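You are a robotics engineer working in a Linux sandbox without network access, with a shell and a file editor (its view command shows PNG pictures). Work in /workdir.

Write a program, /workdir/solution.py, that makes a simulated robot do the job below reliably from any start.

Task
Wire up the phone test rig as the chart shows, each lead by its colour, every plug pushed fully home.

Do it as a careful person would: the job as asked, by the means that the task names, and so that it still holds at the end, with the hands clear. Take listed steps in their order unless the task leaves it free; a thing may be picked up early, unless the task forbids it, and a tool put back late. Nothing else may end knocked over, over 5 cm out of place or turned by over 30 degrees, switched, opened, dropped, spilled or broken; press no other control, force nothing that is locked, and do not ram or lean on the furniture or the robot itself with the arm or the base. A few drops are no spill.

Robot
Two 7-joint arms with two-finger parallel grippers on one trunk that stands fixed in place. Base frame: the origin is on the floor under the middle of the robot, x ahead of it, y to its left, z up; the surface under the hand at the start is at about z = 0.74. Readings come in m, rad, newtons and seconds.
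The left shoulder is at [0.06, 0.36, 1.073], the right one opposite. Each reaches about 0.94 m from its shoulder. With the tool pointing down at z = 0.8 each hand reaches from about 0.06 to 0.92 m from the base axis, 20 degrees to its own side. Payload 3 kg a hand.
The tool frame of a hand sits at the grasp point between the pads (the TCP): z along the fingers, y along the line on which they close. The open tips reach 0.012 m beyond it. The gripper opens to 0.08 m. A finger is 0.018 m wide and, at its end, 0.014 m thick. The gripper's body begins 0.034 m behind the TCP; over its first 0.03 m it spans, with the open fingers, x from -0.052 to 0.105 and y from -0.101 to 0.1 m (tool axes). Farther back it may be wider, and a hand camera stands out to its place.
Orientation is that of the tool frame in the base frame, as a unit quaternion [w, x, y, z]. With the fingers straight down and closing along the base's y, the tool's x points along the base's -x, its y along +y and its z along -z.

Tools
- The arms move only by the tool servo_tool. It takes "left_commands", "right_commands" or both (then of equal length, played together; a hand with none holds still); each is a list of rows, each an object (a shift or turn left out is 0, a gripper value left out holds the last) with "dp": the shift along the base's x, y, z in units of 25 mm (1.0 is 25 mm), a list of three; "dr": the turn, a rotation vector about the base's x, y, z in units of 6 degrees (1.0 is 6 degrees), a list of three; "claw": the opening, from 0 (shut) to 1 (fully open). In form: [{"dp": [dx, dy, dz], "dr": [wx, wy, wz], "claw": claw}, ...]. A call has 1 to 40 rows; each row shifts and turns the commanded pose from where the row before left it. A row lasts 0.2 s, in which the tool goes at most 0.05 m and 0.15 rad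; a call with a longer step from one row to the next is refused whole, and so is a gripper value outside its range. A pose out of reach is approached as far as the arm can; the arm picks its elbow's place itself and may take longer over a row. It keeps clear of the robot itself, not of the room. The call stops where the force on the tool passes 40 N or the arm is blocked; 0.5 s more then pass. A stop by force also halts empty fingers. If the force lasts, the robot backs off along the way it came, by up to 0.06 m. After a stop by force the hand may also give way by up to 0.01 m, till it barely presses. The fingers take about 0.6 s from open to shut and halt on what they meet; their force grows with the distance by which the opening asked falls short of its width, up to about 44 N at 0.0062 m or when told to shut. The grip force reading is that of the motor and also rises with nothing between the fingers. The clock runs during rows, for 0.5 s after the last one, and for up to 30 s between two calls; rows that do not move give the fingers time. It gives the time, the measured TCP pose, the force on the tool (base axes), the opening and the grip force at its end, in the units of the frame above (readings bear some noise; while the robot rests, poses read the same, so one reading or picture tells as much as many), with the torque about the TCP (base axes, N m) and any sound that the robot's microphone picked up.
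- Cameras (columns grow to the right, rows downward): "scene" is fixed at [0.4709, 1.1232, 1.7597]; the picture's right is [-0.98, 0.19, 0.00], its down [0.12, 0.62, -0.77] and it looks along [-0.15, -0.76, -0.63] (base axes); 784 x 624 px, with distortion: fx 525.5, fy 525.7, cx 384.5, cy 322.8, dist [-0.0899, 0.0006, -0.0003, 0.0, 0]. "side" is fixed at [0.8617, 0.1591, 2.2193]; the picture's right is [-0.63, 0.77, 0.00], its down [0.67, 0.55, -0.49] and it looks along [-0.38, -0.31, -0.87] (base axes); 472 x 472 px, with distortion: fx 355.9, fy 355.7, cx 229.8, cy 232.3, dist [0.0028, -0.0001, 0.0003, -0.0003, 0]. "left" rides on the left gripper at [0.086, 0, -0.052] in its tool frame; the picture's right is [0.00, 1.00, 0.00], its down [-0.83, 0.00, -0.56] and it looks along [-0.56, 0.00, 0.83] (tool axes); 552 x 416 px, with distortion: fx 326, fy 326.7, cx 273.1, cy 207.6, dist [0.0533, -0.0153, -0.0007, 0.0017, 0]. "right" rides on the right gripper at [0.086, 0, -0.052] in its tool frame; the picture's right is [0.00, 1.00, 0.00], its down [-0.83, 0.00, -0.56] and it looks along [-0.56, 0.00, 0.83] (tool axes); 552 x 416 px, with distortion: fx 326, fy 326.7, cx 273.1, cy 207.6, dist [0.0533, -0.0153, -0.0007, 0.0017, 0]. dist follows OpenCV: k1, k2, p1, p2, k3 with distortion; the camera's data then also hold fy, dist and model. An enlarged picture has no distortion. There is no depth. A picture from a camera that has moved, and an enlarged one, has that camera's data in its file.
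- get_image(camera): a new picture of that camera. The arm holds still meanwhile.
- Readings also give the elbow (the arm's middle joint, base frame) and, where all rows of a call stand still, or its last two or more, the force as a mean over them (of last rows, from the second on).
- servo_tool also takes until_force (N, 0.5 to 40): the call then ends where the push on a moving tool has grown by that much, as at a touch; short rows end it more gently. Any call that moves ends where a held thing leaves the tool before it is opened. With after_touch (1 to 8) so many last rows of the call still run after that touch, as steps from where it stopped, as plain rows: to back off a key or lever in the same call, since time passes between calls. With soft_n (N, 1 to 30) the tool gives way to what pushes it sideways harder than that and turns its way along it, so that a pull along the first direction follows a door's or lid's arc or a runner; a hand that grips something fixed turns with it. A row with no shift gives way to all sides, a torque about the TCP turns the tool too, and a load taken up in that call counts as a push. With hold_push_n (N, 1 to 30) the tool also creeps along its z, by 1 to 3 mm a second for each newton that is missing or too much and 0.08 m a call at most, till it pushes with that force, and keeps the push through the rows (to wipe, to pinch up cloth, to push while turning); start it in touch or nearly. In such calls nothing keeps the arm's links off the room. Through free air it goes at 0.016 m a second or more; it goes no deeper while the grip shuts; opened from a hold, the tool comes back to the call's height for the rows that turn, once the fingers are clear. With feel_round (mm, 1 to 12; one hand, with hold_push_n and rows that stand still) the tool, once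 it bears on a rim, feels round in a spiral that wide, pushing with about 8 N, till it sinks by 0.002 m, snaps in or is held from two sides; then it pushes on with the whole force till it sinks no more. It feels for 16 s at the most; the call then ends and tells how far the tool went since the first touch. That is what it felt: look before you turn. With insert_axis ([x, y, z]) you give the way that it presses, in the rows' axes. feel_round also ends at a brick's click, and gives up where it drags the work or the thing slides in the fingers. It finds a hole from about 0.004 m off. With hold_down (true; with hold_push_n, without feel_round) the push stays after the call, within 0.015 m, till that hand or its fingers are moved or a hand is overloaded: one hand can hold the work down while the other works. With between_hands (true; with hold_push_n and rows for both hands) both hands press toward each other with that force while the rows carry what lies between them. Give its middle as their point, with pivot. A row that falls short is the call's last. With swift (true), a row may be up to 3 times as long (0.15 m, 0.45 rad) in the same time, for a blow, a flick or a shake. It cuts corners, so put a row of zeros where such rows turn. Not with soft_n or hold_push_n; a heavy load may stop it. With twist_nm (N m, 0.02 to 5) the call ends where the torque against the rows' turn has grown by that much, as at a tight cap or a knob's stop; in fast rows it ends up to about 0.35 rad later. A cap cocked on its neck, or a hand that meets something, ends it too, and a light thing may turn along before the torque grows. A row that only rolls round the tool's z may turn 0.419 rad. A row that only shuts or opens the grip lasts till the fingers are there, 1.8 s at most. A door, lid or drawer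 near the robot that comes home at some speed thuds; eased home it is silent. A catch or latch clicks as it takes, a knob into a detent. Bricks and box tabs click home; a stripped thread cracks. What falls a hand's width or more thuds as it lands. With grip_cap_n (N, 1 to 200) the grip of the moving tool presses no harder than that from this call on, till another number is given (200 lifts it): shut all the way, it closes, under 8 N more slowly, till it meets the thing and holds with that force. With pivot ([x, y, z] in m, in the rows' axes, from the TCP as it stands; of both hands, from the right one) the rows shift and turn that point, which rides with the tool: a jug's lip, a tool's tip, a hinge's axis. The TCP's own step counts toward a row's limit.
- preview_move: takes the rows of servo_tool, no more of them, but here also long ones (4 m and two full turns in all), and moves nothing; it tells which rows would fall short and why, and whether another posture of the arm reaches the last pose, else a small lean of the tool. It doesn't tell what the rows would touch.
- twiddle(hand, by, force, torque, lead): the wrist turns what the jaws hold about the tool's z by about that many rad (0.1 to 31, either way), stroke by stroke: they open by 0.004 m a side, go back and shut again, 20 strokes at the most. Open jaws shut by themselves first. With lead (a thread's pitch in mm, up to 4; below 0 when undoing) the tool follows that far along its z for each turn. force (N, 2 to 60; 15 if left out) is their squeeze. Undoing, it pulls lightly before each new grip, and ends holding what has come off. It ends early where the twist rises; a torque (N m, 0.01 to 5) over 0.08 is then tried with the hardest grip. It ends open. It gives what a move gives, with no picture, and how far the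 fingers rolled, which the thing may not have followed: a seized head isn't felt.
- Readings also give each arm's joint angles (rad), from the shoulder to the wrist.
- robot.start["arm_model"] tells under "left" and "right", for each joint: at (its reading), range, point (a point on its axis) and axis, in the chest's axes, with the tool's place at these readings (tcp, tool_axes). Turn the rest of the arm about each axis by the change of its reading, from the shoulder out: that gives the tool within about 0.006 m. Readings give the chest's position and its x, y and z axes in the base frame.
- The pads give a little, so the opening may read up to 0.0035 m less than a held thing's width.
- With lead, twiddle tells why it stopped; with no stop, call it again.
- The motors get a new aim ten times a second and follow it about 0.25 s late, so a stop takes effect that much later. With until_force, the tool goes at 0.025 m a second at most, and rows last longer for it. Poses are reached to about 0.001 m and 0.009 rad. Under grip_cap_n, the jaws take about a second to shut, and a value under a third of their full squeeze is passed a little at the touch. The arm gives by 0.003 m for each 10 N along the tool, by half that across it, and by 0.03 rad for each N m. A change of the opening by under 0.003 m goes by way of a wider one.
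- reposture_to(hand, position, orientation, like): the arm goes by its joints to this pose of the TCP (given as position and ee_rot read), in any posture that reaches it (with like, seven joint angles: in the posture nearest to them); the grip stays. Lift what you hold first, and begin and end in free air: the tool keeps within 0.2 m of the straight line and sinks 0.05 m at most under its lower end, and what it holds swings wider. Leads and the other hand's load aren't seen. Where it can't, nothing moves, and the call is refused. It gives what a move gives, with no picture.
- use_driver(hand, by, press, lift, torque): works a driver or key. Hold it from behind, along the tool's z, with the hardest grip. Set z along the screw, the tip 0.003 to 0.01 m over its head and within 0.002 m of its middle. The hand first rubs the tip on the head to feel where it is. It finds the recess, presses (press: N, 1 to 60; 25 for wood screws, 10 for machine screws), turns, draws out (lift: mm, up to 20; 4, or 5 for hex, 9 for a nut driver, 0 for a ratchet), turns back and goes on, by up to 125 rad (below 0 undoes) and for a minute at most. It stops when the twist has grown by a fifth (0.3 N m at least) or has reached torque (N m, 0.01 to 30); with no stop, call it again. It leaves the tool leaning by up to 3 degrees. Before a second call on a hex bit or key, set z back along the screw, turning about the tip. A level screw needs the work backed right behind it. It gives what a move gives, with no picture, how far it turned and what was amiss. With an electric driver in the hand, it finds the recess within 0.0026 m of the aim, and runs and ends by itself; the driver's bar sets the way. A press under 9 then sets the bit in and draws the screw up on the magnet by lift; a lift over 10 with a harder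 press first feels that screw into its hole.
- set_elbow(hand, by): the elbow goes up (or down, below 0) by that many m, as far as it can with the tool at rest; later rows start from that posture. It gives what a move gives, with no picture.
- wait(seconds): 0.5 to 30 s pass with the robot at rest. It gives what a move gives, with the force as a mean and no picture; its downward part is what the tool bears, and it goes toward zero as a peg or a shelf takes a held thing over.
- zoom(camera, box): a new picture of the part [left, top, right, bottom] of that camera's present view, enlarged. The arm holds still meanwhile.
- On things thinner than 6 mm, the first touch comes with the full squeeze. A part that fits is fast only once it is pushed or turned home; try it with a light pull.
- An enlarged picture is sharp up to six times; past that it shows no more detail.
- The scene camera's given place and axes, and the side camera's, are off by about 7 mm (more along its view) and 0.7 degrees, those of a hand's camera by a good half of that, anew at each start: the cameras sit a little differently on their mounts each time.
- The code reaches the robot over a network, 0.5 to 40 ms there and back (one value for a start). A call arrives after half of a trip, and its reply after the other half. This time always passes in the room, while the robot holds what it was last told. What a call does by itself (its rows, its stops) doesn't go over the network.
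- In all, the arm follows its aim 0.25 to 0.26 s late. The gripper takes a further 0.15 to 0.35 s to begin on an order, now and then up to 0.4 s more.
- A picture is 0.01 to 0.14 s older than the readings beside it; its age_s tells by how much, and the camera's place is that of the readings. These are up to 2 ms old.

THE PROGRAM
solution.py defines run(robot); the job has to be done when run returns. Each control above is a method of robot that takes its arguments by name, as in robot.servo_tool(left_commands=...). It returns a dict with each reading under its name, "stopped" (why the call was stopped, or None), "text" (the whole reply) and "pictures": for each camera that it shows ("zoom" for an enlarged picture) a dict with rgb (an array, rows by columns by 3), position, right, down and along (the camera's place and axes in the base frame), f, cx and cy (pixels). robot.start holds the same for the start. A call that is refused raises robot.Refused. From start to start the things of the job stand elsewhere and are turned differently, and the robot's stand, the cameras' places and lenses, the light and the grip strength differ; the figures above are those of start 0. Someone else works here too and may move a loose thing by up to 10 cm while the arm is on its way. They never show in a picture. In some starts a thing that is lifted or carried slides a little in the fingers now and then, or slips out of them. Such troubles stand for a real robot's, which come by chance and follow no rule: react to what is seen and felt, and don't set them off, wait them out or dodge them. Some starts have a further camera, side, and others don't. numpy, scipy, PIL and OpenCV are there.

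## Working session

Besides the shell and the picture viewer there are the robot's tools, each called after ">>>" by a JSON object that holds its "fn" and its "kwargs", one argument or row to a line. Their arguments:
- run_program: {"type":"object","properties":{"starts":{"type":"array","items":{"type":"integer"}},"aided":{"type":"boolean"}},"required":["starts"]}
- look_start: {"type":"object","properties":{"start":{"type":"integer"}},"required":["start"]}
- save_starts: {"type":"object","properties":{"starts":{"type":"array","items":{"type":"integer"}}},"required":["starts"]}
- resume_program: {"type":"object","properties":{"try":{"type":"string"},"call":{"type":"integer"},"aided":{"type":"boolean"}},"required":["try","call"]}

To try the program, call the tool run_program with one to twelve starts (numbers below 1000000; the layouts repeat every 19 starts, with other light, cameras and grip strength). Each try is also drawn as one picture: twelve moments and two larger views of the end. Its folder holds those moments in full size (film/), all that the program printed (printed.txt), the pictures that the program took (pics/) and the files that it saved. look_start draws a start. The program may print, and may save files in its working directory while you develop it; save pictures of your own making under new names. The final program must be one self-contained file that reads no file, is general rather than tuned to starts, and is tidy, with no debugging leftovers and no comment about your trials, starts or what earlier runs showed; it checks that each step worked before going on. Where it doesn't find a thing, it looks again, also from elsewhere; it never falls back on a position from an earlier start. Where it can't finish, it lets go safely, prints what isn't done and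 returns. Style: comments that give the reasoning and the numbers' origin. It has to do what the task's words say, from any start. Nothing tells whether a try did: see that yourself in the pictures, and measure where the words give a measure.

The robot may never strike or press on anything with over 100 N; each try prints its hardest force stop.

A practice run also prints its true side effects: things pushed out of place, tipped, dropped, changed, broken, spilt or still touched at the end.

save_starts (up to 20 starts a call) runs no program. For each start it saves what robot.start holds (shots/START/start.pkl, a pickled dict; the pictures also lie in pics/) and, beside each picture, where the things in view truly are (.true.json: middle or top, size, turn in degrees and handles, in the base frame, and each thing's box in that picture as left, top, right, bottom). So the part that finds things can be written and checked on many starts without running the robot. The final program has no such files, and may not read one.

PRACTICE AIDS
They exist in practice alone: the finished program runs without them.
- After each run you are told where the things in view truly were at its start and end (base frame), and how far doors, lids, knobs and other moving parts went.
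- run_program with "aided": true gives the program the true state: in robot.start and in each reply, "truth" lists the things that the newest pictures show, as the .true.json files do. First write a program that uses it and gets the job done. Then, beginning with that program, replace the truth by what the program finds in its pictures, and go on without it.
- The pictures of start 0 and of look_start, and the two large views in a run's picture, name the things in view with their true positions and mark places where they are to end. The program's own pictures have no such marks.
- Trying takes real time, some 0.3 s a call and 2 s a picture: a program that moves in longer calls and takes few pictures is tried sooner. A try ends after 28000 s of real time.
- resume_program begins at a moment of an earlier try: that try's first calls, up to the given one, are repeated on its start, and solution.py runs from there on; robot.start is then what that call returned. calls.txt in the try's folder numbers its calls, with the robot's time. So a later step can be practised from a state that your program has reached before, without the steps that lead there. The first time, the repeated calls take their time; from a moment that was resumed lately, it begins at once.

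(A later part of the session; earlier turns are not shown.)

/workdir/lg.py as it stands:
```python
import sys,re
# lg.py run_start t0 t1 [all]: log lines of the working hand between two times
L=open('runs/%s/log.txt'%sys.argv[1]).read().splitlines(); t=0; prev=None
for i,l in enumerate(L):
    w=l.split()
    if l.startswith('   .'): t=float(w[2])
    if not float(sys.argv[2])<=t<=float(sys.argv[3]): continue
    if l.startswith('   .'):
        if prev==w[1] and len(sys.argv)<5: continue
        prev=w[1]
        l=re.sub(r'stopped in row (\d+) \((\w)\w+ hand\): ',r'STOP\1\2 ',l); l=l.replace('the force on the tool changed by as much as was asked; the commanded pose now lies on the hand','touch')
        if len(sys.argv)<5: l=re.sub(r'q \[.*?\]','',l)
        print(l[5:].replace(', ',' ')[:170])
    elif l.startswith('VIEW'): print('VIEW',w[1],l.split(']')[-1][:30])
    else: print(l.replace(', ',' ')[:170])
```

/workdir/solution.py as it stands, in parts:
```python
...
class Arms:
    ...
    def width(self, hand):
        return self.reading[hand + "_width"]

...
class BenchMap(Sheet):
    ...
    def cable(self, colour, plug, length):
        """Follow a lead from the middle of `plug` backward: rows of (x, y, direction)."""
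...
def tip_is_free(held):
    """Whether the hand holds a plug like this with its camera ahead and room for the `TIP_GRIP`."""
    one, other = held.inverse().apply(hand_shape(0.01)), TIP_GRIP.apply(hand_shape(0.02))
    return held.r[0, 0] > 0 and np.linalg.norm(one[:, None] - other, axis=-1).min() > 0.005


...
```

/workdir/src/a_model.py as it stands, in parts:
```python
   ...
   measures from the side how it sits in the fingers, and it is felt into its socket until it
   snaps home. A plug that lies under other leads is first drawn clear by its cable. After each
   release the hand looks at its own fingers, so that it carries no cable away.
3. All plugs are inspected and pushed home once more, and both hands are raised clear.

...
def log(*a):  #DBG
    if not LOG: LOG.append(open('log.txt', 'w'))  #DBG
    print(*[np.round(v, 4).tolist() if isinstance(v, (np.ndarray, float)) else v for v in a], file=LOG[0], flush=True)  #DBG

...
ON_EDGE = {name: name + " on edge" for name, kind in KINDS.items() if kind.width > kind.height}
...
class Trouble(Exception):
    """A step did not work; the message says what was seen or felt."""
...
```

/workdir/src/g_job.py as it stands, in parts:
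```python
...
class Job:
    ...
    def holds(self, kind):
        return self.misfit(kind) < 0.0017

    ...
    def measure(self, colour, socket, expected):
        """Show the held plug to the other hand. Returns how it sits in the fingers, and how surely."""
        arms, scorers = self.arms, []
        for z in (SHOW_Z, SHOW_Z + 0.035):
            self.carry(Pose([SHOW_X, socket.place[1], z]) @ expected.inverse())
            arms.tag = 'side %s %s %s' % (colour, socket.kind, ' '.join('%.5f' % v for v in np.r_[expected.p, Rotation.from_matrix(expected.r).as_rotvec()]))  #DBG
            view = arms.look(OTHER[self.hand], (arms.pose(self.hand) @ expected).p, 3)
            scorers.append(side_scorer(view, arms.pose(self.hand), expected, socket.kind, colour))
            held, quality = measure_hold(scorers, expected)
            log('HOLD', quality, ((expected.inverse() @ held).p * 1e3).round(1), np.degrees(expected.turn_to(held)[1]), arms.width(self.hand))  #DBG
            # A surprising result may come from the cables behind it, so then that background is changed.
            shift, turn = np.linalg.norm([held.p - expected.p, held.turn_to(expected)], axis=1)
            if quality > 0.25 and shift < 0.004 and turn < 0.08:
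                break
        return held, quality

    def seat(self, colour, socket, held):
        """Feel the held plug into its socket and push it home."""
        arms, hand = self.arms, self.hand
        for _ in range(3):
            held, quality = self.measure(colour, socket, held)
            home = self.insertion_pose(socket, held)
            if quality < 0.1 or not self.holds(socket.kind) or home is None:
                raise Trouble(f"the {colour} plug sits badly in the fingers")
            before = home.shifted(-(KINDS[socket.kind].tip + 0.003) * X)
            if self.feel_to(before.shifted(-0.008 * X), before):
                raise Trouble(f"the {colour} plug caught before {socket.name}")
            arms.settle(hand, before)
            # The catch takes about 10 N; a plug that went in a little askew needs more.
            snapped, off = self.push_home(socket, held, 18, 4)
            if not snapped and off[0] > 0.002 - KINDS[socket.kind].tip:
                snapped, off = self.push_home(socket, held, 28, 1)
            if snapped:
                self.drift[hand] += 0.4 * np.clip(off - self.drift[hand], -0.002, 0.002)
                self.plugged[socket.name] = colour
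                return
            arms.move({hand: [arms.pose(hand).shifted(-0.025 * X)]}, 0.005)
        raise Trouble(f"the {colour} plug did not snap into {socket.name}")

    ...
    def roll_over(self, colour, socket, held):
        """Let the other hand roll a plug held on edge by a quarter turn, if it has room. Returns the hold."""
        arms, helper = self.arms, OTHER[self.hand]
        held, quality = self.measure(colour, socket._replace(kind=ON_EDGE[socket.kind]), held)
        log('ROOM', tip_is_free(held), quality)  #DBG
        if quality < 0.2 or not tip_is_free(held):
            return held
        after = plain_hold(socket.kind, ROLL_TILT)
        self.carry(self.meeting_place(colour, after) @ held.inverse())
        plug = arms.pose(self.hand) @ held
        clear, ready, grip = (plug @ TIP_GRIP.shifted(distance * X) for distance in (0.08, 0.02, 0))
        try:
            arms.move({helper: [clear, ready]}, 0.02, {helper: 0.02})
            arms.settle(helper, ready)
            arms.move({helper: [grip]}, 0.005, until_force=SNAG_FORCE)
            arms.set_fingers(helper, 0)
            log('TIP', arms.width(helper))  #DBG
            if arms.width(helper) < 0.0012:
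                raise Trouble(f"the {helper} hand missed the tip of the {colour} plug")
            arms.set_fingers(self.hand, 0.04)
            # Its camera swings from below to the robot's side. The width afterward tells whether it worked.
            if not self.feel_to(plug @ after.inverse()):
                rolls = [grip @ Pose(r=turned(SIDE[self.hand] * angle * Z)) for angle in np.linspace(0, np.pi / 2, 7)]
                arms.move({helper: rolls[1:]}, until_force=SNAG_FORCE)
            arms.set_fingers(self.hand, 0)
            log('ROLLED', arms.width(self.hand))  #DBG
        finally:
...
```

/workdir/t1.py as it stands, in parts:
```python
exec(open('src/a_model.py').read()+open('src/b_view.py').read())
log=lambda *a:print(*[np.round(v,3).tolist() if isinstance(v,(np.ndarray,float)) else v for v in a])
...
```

>>> {"fn": "run_program", "kwargs": {
  "starts": [1,4,12,37]
}}

```text
start 1: the program ran to its end; ended at 654 s after 324 calls; force stops 0; side effects: none; picture: runs/027_start1/film.png
truly, at the start (base frame, m): black test lead middle [0.568, 0.457, 0.742]; black plug middle [0.686, 0.497, 0.745], turned -81.0 degrees; black plug middle [0.693, 0.455, 0.745], turned -81.0 degrees; red test lead middle [0.501, 0.352, 0.742]; red plug middle [0.623, 0.375, 0.745], turned -89.0 degrees; red plug middle [0.624, 0.333, 0.745], turned -89.0 degrees; yellow test lead middle [0.553, 0.225, 0.743]; yellow plug middle [0.657, 0.295, 0.745], turned -67.0 degrees; yellow plug middle [0.676, 0.25, 0.745], turned -68.0 degrees; green test lead middle [0.545, 0.258, 0.745]; green plug middle [0.643, 0.181, 0.746], turned 56.0 degrees; green plug middle [0.614, 0.164, 0.745], turned 30.0 degrees; blue test lead middle [0.542, 0.005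, 0.743]; blue plug middle [0.642, 0.075, 0.746], turned -64.0 degrees; blue plug middle [0.661, 0.038, 0.746], turned -64.0 degrees; pink test lead middle [0.552, -0.041, 0.743]
truly, at the end (base frame, m): black test lead middle [0.568, 0.457, 0.742]; black plug middle [0.686, 0.497, 0.745], turned -81.0 degrees; black plug middle [0.693, 0.455, 0.745], turned -81.0 degrees; red test lead middle [0.501, 0.352, 0.742]; red plug middle [0.623, 0.375, 0.745], turned -89.0 degrees; red plug middle [0.624, 0.333, 0.745], turned -89.0 degrees; yellow test lead middle [0.553, 0.225, 0.743]; yellow plug middle [0.657, 0.295, 0.745], turned -67.0 degrees; yellow plug middle [0.676, 0.25, 0.745], turned -68.0 degrees; green test lead middle [0.545, 0.258, 0.745]; green plug middle [0.643, 0.181, 0.746], turned 56.0 degrees; green plug middle [0.614, 0.164, 0.745], turned 30.0 degrees; blue test lead middle [0.647, 0.007, 0.759]; blue plug middle [0.751, -0.073, 0.776], turned -90.0 degrees; blue plug middle [0.751, 0.071, 0.776], turned -90.0 degrees; pink test lead middle [0.548, -0.011, 0.744]
===== blue 1 46.6
 ROOM True 0.3772
 TIP 0.0109
 ROLLED 0.0113
 LAID FIXTURE UART
 NOTE shake off
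 ===== blue 1 174.1
 ===== blue 2 218.0
 INSERT FIXTURE UART left 18 off [-0.4, -0.1, -0.0] drift [0.0, 0.0, 0.0] ['snap'] 259.5
 ===== blue 1 266.4
 ROOM True 0.4048
 TIP 0.0108
 ROLLED 0.0114
 LAID PROGRAMMER UART
 ===== blue 1 355.3
 TROUBLE the fingers closed to 0.0180 m on the blue plug
 ===== blue 2 383.2
 ===== blue 3 432.9
 INSERT PROGRAMMER UART right 18 off [0.3, 0.7, 0.4] drift [0.0, 0.0, 0.0] ['snap'] 482.2
 ===== white 1 488.9
 ROOM True 0.314
 TIP 0.0073
 ROLLED 0.0071
 IDENT usb-a on edge
 ROOM True 0.3365
 TIP 0.0014
 ROLLED 0.0114
 IDENT usb-c
 INSERT FIXTURE USB right 18 off [0.2, 0.6, -0.1] drift [0.1, 0.3, 0.2] ['snap'] 598.9
 ===== white 1 605.7
 INSERT HUB 1 right 18 off [-0.5, 0.3, 0.2] drift [0.2, 0.4, 0.1] ['snap'] 647.3

start 4: the program ran to its end; ended at 664 s after 313 calls; force stops 0; side effects: none; picture: runs/027_start4/film.png
truly, at the start (base frame, m): black test lead middle [0.334, 0.281, 0.742]; black plug middle [0.455, 0.251, 0.745], turned -114.0 degrees; black plug middle [0.438, 0.213, 0.745], turned -114.0 degrees; red test lead middle [0.435, 0.181, 0.742]; red plug middle [0.561, 0.175, 0.745], turned -108.0 degrees; red plug middle [0.548, 0.135, 0.745], turned -108.0 degrees; yellow test lead middle [0.292, -0.074, 0.741]; yellow plug middle [0.414, -0.045, 0.745], turned -87.0 degrees; yellow plug middle [0.416, -0.087, 0.745], turned -87.0 degrees; green test lead middle [0.449, 0.059, 0.742]; green plug middle [0.571, 0.085, 0.745], turned -88.0 degrees; green plug middle [0.573, 0.043, 0.745], turned -88.0 degrees; blue test lead middle [0.402, -0.157, 0.742]; blue plug middle [0.52, -0.129, 0.746], turned -83.0 degrees; blue plug middle [0.525, -0.17, 0.746], turned -84.0 degrees; pink test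 lead middle [0.41, -0.224, 0.742]
truly, at the end (base frame, m): black test lead middle [0.334, 0.281, 0.742]; black plug middle [0.455, 0.251, 0.745], turned -114.0 degrees; black plug middle [0.438, 0.213, 0.745], turned -114.0 degrees; red test lead middle [0.435, 0.181, 0.742]; red plug middle [0.561, 0.175, 0.745], turned -108.0 degrees; red plug middle [0.548, 0.135, 0.745], turned -108.0 degrees; yellow test lead middle [0.296, -0.071, 0.742]; yellow plug middle [0.414, -0.045, 0.745], turned -87.0 degrees; yellow plug middle [0.42, -0.064, 0.745], turned -78.0 degrees; green test lead middle [0.449, 0.059, 0.742]; green plug middle [0.571, 0.085, 0.745], turned -88.0 degrees; green plug middle [0.573, 0.043, 0.745], turned -88.0 degrees; blue test lead middle [0.5, -0.22, 0.767]; blue plug middle [0.601, -0.129, 0.776], turned 91.0 degrees; blue plug middle [0.601, -0.273, 0.776], turned 90.0 degrees; pink test lead middle [0.409, -0.223, 0.742]
===== blue 1 48.3
 ROOM True 0.468
 TIP 0.0109
 ROLLED 0.011
 LAID FIXTURE UART
 ===== blue 1 155.1
 ROOM True 0.4999
 TIP 0.0073
 ROLLED 0.014
 INSERT FIXTURE UART right 18 off [0.6, -0.0, 0.4] drift [0.0, 0.0, 0.0] ['snap'] 233.9
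 ===== blue 1 240.7
 ROOM True 0.4999
 TIP 0.0108
 ROLLED 0.0114
 LAID PROGRAMMER UART
 NOTE shake off
 ===== blue 1 362.6
 ===== blue 2 409.4
 INSERT PROGRAMMER UART right 18 off [0.7, -0.0, 0.1] drift [0.3, -0.0, 0.1] ['snap'] 459.6
 ===== white 1 466.4
 ROOM True 0.3131
 TIP 0.0071
 ROLLED 0.007
 IDENT usb-a on edge
 ROOM True 0.3234
 TIP 0.0068
 ROLLED 0.0111
 IDENT usb-c
 INSERT FIXTURE USB right 18 off [1.6, -0.2, -2.0] drift [0.4, -0.0, 0.1] ['snap'] 603.1
 ===== white 1 609.9
 INSERT HUB 1 right 18 off [-0.3, 0.1, -0.4] drift [0.9, -0.1, -0.7] ['snap'] 657.2

start 12: the program ran to its end; ended at 658 s after 304 calls; force stops 0; side effects: none; picture: runs/027_start12/film.png
truly, at the start (base frame, m): black test lead middle [0.371, 0.337, 0.742]; black plug middle [0.475, 0.406, 0.745], turned -66.0 degrees; black plug middle [0.492, 0.368, 0.745], turned -66.0 degrees; red test lead middle [0.349, 0.234, 0.742]; red plug middle [0.447, 0.31, 0.745], turned -62.0 degrees; red plug middle [0.467, 0.273, 0.745], turned -62.0 degrees; yellow test lead middle [0.366, 0.171, 0.742]; yellow plug middle [0.478, 0.225, 0.745], turned -74.0 degrees; yellow plug middle [0.49, 0.184, 0.745], turned -74.0 degrees; green test lead middle [0.407, 0.072, 0.744]; green plug middle [0.524, 0.119, 0.745], turned -78.0 degrees; green plug middle [0.53, 0.077, 0.746], turned -74.0 degrees; blue test lead middle [0.373, 0.073, 0.747]; blue plug middle [0.491, 0.045, 0.746], turned 81.0 degrees; blue plug middle [0.475, 0.012, 0.746], turned 59.0 degrees; pink test lead middle [0.435, 0.024, 0.743]
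truly, at the end (base frame, m): black test lead middle [0.371, 0.337, 0.742]; black plug middle [0.475, 0.406, 0.745], turned -66.0 degrees; black plug middle [0.492, 0.368, 0.745], turned -66.0 degrees; red test lead middle [0.349, 0.234, 0.742]; red plug middle [0.447, 0.31, 0.745], turned -62.0 degrees; red plug middle [0.467, 0.273, 0.745], turned -62.0 degrees; yellow test lead middle [0.366, 0.171, 0.742]; yellow plug middle [0.478, 0.225, 0.745], turned -74.0 degrees; yellow plug middle [0.49, 0.184, 0.745], turned -74.0 degrees; green test lead middle [0.453, 0.01, 0.746]; green plug middle [0.534, 0.096, 0.745], turned 144.0 degrees; green plug middle [0.559, 0.07, 0.745], turned 111.0 degrees; blue test lead middle [0.483, -0.032, 0.758]; blue plug middle [0.562, -0.105, 0.755], turned -169.0 degrees; blue plug middle [0.601, 0.021, 0.776], turned -89.0 degrees; pink test lead middle [0.441, 0.022, 0.743]
===== blue 1 49.1
 ROOM True 0.5056
 TIP 0.0111
 ROLLED 0.0115
 LAID FIXTURE UART
 ===== blue 1 152.6
 TROUBLE the fingers landed on something 0.007 m too high
 ===== blue 2 176.8
 NOTE shake off
 ===== blue 3 255.4
 INSERT FIXTURE UART right 18 off [0.2, -0.6, 0.1] drift [0.0, 0.0, 0.0] ['snap'] 294.4
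 ===== blue 1 301.3
 TROUBLE the blue cable cannot be reached
 ===== blue 2 317.5
 ROOM True 0.4683
 TIP 0.011
 ROLLED 0.0114
 LAID PROGRAMMER UART
 ===== blue 1 407.3
 ROOM True 0.1997
 ===== white 1 456.6
 ROOM True 0.341
 TIP 0.0114
 ROLLED 0.0084
 IDENT usb-a on edge
 ROOM True 0.3468
 TIP 0.0039
 ROLLED 0.0154
 IDENT usb-a
 INSERT HUB 1 right 18 off [-1.0, -0.2, -0.1] drift [0.1, -0.3, 0.0] ['snap'] 595.3
 ===== white 1 602.1
 INSERT FIXTURE USB right 18 off [0.4, -1.5, 1.8] drift [-0.3, -0.2, -0.0] ['snap'] 651.2

start 37: the program ran to its end; ended at 612 s after 293 calls; force stops 0; side effects: none; picture: runs/027_start37/film.png
truly, at the start (base frame, m): black test lead middle [0.561, 0.245, 0.742]; black plug middle [0.675, 0.297, 0.745], turned -75.0 degrees; black plug middle [0.685, 0.256, 0.745], turned -75.0 degrees; red test lead middle [0.528, 0.12, 0.742]; red plug middle [0.643, 0.166, 0.745], turned -78.0 degrees; red plug middle [0.652, 0.125, 0.745], turned -78.0 degrees; yellow test lead middle [0.479, 0.053, 0.743]; yellow plug middle [0.614, 0.068, 0.745], turned -94.0 degrees; yellow plug middle [0.586, 0.005, 0.746], turned -93.0 degrees; green test lead middle [0.585, 0.021, 0.742]; green plug middle [0.7, 0.066, 0.745], turned -81.0 degrees; green plug middle [0.71, 0.026, 0.745], turned -77.0 degrees; blue test lead middle [0.585, -0.087, 0.742]; blue plug middle [0.704, -0.058, 0.746], turned -86.0 degrees; blue plug middle [0.707, -0.1, 0.746], turned -86.0 degrees; pink test lead middle [0.54, -0.2, 0.742]
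truly, at the end (base frame, m): black test lead middle [0.561, 0.245, 0.742]; black plug middle [0.675, 0.297, 0.745], turned -75.0 degrees; black plug middle [0.685, 0.256, 0.745], turned -75.0 degrees; red test lead middle [0.528, 0.12, 0.742]; red plug middle [0.643, 0.166, 0.745], turned -78.0 degrees; red plug middle [0.652, 0.125, 0.745], turned -78.0 degrees; yellow test lead middle [0.479, 0.053, 0.743]; yellow plug middle [0.614, 0.068, 0.745], turned -94.0 degrees; yellow plug middle [0.586, 0.005, 0.746], turned -93.0 degrees; green test lead middle [0.585, 0.021, 0.742]; green plug middle [0.7, 0.066, 0.745], turned -81.0 degrees; green plug middle [0.71, 0.026, 0.745], turned -77.0 degrees; blue test lead middle [0.649, -0.201, 0.757]; blue plug middle [0.751, -0.273, 0.776], turned -90.0 degrees; blue plug middle [0.751, -0.129, 0.776], turned -89.0 degrees; pink test lead middle [0.539, -0.199, 0.742]
===== blue 1 48.3
 ROOM True 0.4909
 TIP 0.0108
 ROLLED 0.0114
 LAID FIXTURE UART
 ===== blue 1 149.0
 INSERT FIXTURE UART right 18 off [0.1, -1.0, -0.4] drift [0.0, 0.0, 0.0] ['snap'] 191.5
 ===== blue 1 198.3
 ROOM True 0.4974
 TIP 0.0108
 ROLLED 0.0116
 LAID PROGRAMMER UART
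 NOTE shake off
 ===== blue 1 313.7
 NOTE shake off
 ===== blue 2 392.2
 INSERT PROGRAMMER UART right 18 off [-0.1, -0.9, -0.2] drift [0.0, -0.4, -0.2] ['snap'] 434.5
 ===== white 1 441.7
 ROOM True 0.3344
 TIP 0.0071
 ROLLED 0.0074
 IDENT usb-a on edge
 ROOM True 0.3245
 TIP 0.0013
 ROLLED 0.0117
 IDENT usb-c
 INSERT FIXTURE USB right 18 off [0.4, -1.1, -0.3] drift [-0.0, -0.6, -0.2] ['snap'] 551.3
 ===== white 1 558.1
 INSERT HUB 1 right 18 off [-0.6, -0.8, -0.5] drift [0.2, -0.8, -0.2] ['snap'] 604.9
```

```bash
cd /workdir && cat sh.py | head -30; python3 lg.py 027_start12 407 457 | cut -c1-150
```

```text
from off import *
# sh.py run_start:t[:t...] ... : the last overview (or close map with c) before each time, with the logged plans drawn
ims=[]
for spec in sys.argv[1:]:
  run,*ts=spec.split(':')
  L=open(f'runs/{run}/log.txt').read().splitlines()
  V=views(run); idx=[i for i,l in enumerate(L) if l.startswith('VIEW')]
  T=[];t=0
  for l in L:
      if l.startswith('   .'): t=float(l.split()[2])
      T.append(t)
  for tt in ts:
    kind='close' if tt.endswith('c') else 'side' if tt.endswith('s') else 'over'; tt=float(tt.rstrip('cs'))
    c=[(i,v) for i,v in zip(idx,V) if v.tag.startswith(kind)]
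    i,l=([x for x in c if T[x[0]]>=tt] or c[-1:])[0]
    v=l.get()
    if kind=='side':
        im=cv2.resize(u8(v.rgb*1.15),(400,300),interpolation=cv2.INTER_AREA)
    else:
        cy=v.pose.p[1]; s=0.001; x0=0.02; 
        if kind=='close': cen=np.array(l.tag.split()[1:3],float); s=0.0004; x0=cen[0]+0.06; cy=cen[1]
        im=u8(v.sample(v.rgb,grid([x0,cy+200*s,0.005],-s*X,-s*Y,300,400),cv2.BORDER_CONSTANT)*1.15)
        px=lambda p:(int((cy-p[1])/s+200),int((x0-p[0])/s))
        for j in range(i+1,len(L)):
            if L[j].startswith('====='): break
            if L[j].startswith('PULL'):
                a,b=[json.loads(x) for x in re.findall(r'\[.*?\]',L[j])]
                cv2.arrowedLine(im,px(a),px(b),(255,0,255),1,tipLength=.1); cv2.circle(im,px(a),4,(255,0,255),1)
            if L[j].startswith('CLOSE'):
                cv2.circle(im,px(json.loads(re.findall(r'\[.*?\]',L[j])[0])),3,(0,255,255),1)
198 409.2 r [-0.119 -0.5173 0.1887] e [0.6 -0.3 1.2] F [0.8 0.2 0.2] w 0.0801   
VIEW 200_right  over
FOUND blue [(0.75 [-0.098 -0.529] -15 'uart')]
201 414.2 r [-0.1683 -0.5294 0.0966] e [-0.8 -0.4 -0.9] F [0.8 -0.4 0.3] w 0.0801   
VIEW 203_zoom  close -0.0979 -0.5290 0.0650 
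CLOSE blue 0.693 [-0.0959 -0.5288] -16.9099 PROGRAMMER UART grip (0.0 0.024 -17 20) True 
204 418.9 r [-0.1019 -0.527 0.0903] e [-0.1 0.0 0.3] F [0.4 0.7 0.0] w 0.0245   
205 420.3 r [-0.1022 -0.5273 0.0557] e [-0.4 -0.3 0.4] F [0.4 -0.0 0.2] w 0.0245   
206 422.6 r [-0.1021 -0.5271 0.021] e [-0.3 -0.1 -0.3] F [0.2 -0.0 -0.5] w 0.0245   
207 424.0 r [-0.1015 -0.5269 0.0151] e [0.3 0.1 -0.2] F [-0.1 0.5 -0.3] w 0.0245   
208 425.5 r [-0.1017 -0.527 0.0154] e [0.1 0.0 0.1] F [-0.0 -0.2 0.6] w 0.0116   
209 432.3 r [-0.0806 -0.5176 0.077] e [0.4 -0.6 -0.9] F [-0.1 1.2 0.0] w 0.0116   
210 433.5 r [-0.0809 -0.5165 0.0732] e [0.1 0.5 0.3] F [-0.3 1.0 -0.2] w 0.0116   
VIEW 212_zoom  side blue uart on edge 0.0029
HOLD 0.2305 [-1.0 0.0 7.1] -19.3851 0.0116
213 437.5 r [-0.0811 -0.5167 0.1078] e [-0.1 0.3 -0.1] F [-0.5 0.1 -0.4] w 0.0116   
VIEW 215_zoom  side blue uart on edge 0.0029
HOLD 0.1997 [-0.7 0.0 6.9] -18.9076 0.0116
ROOM True 0.1997
216 443.4 r [-0.1254 -0.5163 0.1085] e [-0.0 0.7 0.6] F [0.1 0.9 -0.3] w 0.0116   
217 448.5 r [-0.1257 -0.5163 0.0146] e [-0.3 0.0 6.4] F [0.1 -1.0 0.5] w 0.0116   STOP23r the force on the tool changed by as much as was asked; the c
218 449.8 r [-0.1257 -0.5164 0.0146] e [0.0 -0.1 0.0] F [0.1 0.5 1.1] w 0.0199   
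219 454.0 r [-0.1253 -0.5165 0.0887] e [0.4 -0.1 -1.3] F [-0.1 -0.1 0.0] w 0.0199   
220 455.5 r [-0.1252 -0.5164 0.0887] e [0.5 0.0 -1.3] F [0.5 -0.1 0.4] w 0.0001   
VIEW 222_right  fingers
FINGERS 0.06 0.0001
===== white 1 456.6
```

```bash
cd /workdir && rm -f v/a.png; python3 sh.py 027_start12:414c:433s:437s 027_start4:155c:190s 027_start1:355c
```

```text
(no output)
```

View /workdir/v/a.png

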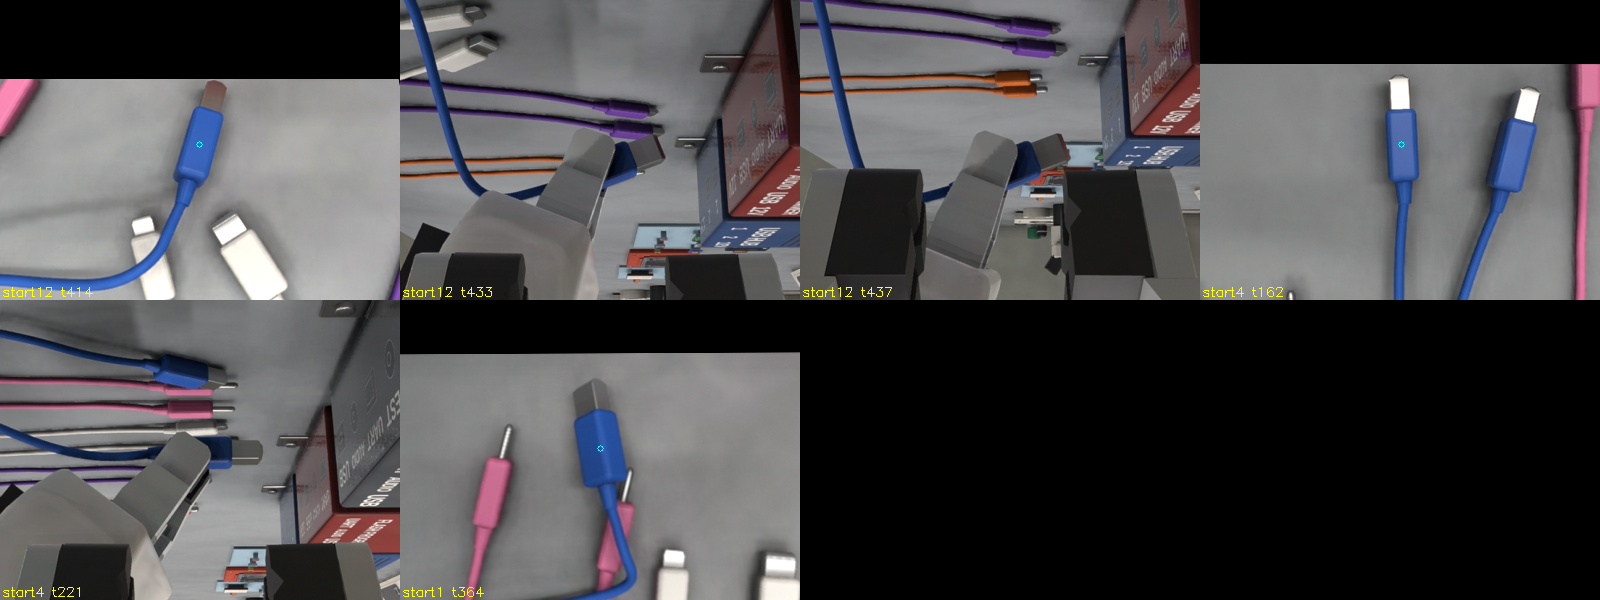

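```bash
cd /workdir && python3 - <<'E'
p='src/g_job.py'; s=open(p).read()
def rep(a,b):
    global s
    assert s.count(a)==1,(a,s.count(a)); s=s.replace(a,b)
rep('''Returns how it sits in the fingers, and how surely."""''','''Returns how it sits in the fingers."""''')
rep('''                break
        return held, quality
''','''                break
        if quality < 0.1:
            raise Trouble(f"the {colour} plug could not be made out in the fingers")
        return held
''')
rep('''            held, quality = self.measure(colour, socket, held)
''','''            held = self.measure(colour, socket, held)
''')
rep("if quality < 0.1 or not self.holds(socket.kind) or home is None:","if not self.holds(socket.kind) or home is None:")
rep('''        held, quality = self.measure(colour, socket._replace(kind=ON_EDGE[socket.kind]), held)
        log('ROOM', tip_is_free(held), quality)  #DBG
        if quality < 0.2 or not tip_is_free(held):
''','''        held = self.measure(colour, socket._replace(kind=ON_EDGE[socket.kind]), held)
        log('ROOM', tip_is_free(held))  #DBG
        if not tip_is_free(held):
''')
rep('''            if arms.width(helper) < 0.0012:
''','''            if arms.width(helper) < 0.0008:     # the thinnest tip reads 1.3 mm
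''')
open(p,'w').write(s)
p='src/a_model.py'; s=open(p).read()
rep('''   snaps home. A plug that lies under other leads is first drawn clear by its cable. After each
   release the hand looks at its own fingers, so that it carries no cable away.
''','''   snaps home. A plug that lies under other leads is first drawn clear by its cable, and a flat
   one that is picked up on its edge is rolled over by the other hand. After each release the
   hand looks at its own fingers, so that it carries no cable away.
''')
open(p,'w').write(s)
E
grep -n "measure(" src/*.py; python3 build.py; cp solution.py sol_028.py; rm -rf src_028; cp -r src src_028; cat summ.py
```

```text
src/g_job.py:328:    def measure(self, colour, socket, expected):
src/g_job.py:350:            held = self.measure(colour, socket, held)
src/g_job.py:389:        held = self.measure(colour, socket._replace(kind=ON_EDGE[socket.kind]), held)
1821 lines
import sys,glob,re
# summ.py run [start] : one line per start, one token per attempt; troubles abbreviated
for d in sorted(glob.glob('runs/%s_start%s'%(sys.argv[1],sys.argv[2] if len(sys.argv)>2 else '*'))):
    L=open(d+'/log.txt').read().splitlines()
    out='';last=None
    for l in L:
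        w=l.split()
        if l.startswith('====='):
            if w[1] in ('press','redo','lift','drop'):
                out+=('\n  %s@%d:'%(w[1],float(w[3])) if w[1]!=last else '')+' ~'+w[2]
            elif w[1]!=last: out+='\n  %s@%d:'%(w[1],float(w[3]))
            else: out+=' |'
            last=w[1]
        elif l.startswith('CLOSE'): m=re.search(r'grip (None|\((?:np.float\d+\()?([\d.]+))',l); out+=' g'+(m.group(2) or '-')+'H'*('HIGH' in l)
        elif l.startswith('PULL'): out+=' P%.0f'%float(w[2])
        elif l.startswith('CHECK'):
            v=[float(x) for x in re.search(r'\[(.*)\]',l).group(1).split(',')]
            if float(w[4])<.1 or abs(v[0])>2.5 or abs(v[1])>2.3 or abs(v[2])>3.8: out+='\n  '+l; last=None
        elif l.startswith('ELBOW') and float(w[-1])>20: out+=' E'
        elif l.startswith('INSERT') and last=='press': out+=' SNAP!' if 'snap' in l else ' ok' if abs(float(re.search(r'off \[([^,]*)',l).group(1))+2)<2.2 else ' (%s)'%re.search(r'off \[([^,]*)',l).group(1)
        elif l.startswith('INSERT'): out+=' OK' if 'snap' in l else ' no(%s)'%re.search(r'off \[([^,]*)',l).group(1)
        elif l.startswith('FOUND') and l.endswith('[]'): out+=' unseen'
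        elif l.startswith('HOLD') and float(w[1])<0.2: out+=' q%.2f'%float(w[1])
        elif l.startswith(('TROUBLE','NOTE')):
            t=' '.join(w[1:]); t=re.sub(r'a move of .*? early: (stopped in row \d+ \(\w+ hand\): the )?','stop ',t); t=re.sub(r'hand stopped in row \d+ \((\w)\w+ hand\): the ',r'stop \1 ',t); t=re.sub(r'\b(the|plug|fingers|on|to|something)\b ?','',t)
            out+=' <'+t[:34].strip()+'>'
        elif l.startswith('   .') and re.search(r' (pop|thud|crack)',l) and not out.endswith('!'): out+=' '+re.search(r' (pop|thud|crack)',l).group(1)+'!'
        elif l.startswith('   .') and 'limit' in l and not out.endswith('40N'): out+=' 40N'
    out=re.sub(r' ~\S+ ok(?= ~|\n|$)','',out)
    lines=[x for x in out.split('\n') if x and (len(sys.argv)>3 or not re.fullmatch(r'\s*\w+@\d+:(( E)* g[\d.]+H? OK( \|)?)+',x))]
    print('##',d.split('/')[1],open(d+'/printed.txt').read().strip()[-200:],'E%d'%out.count(' E')); print('\n'.join(lines).replace(' E ',' ').replace(' E ',' ').replace(' E ',' '))
```

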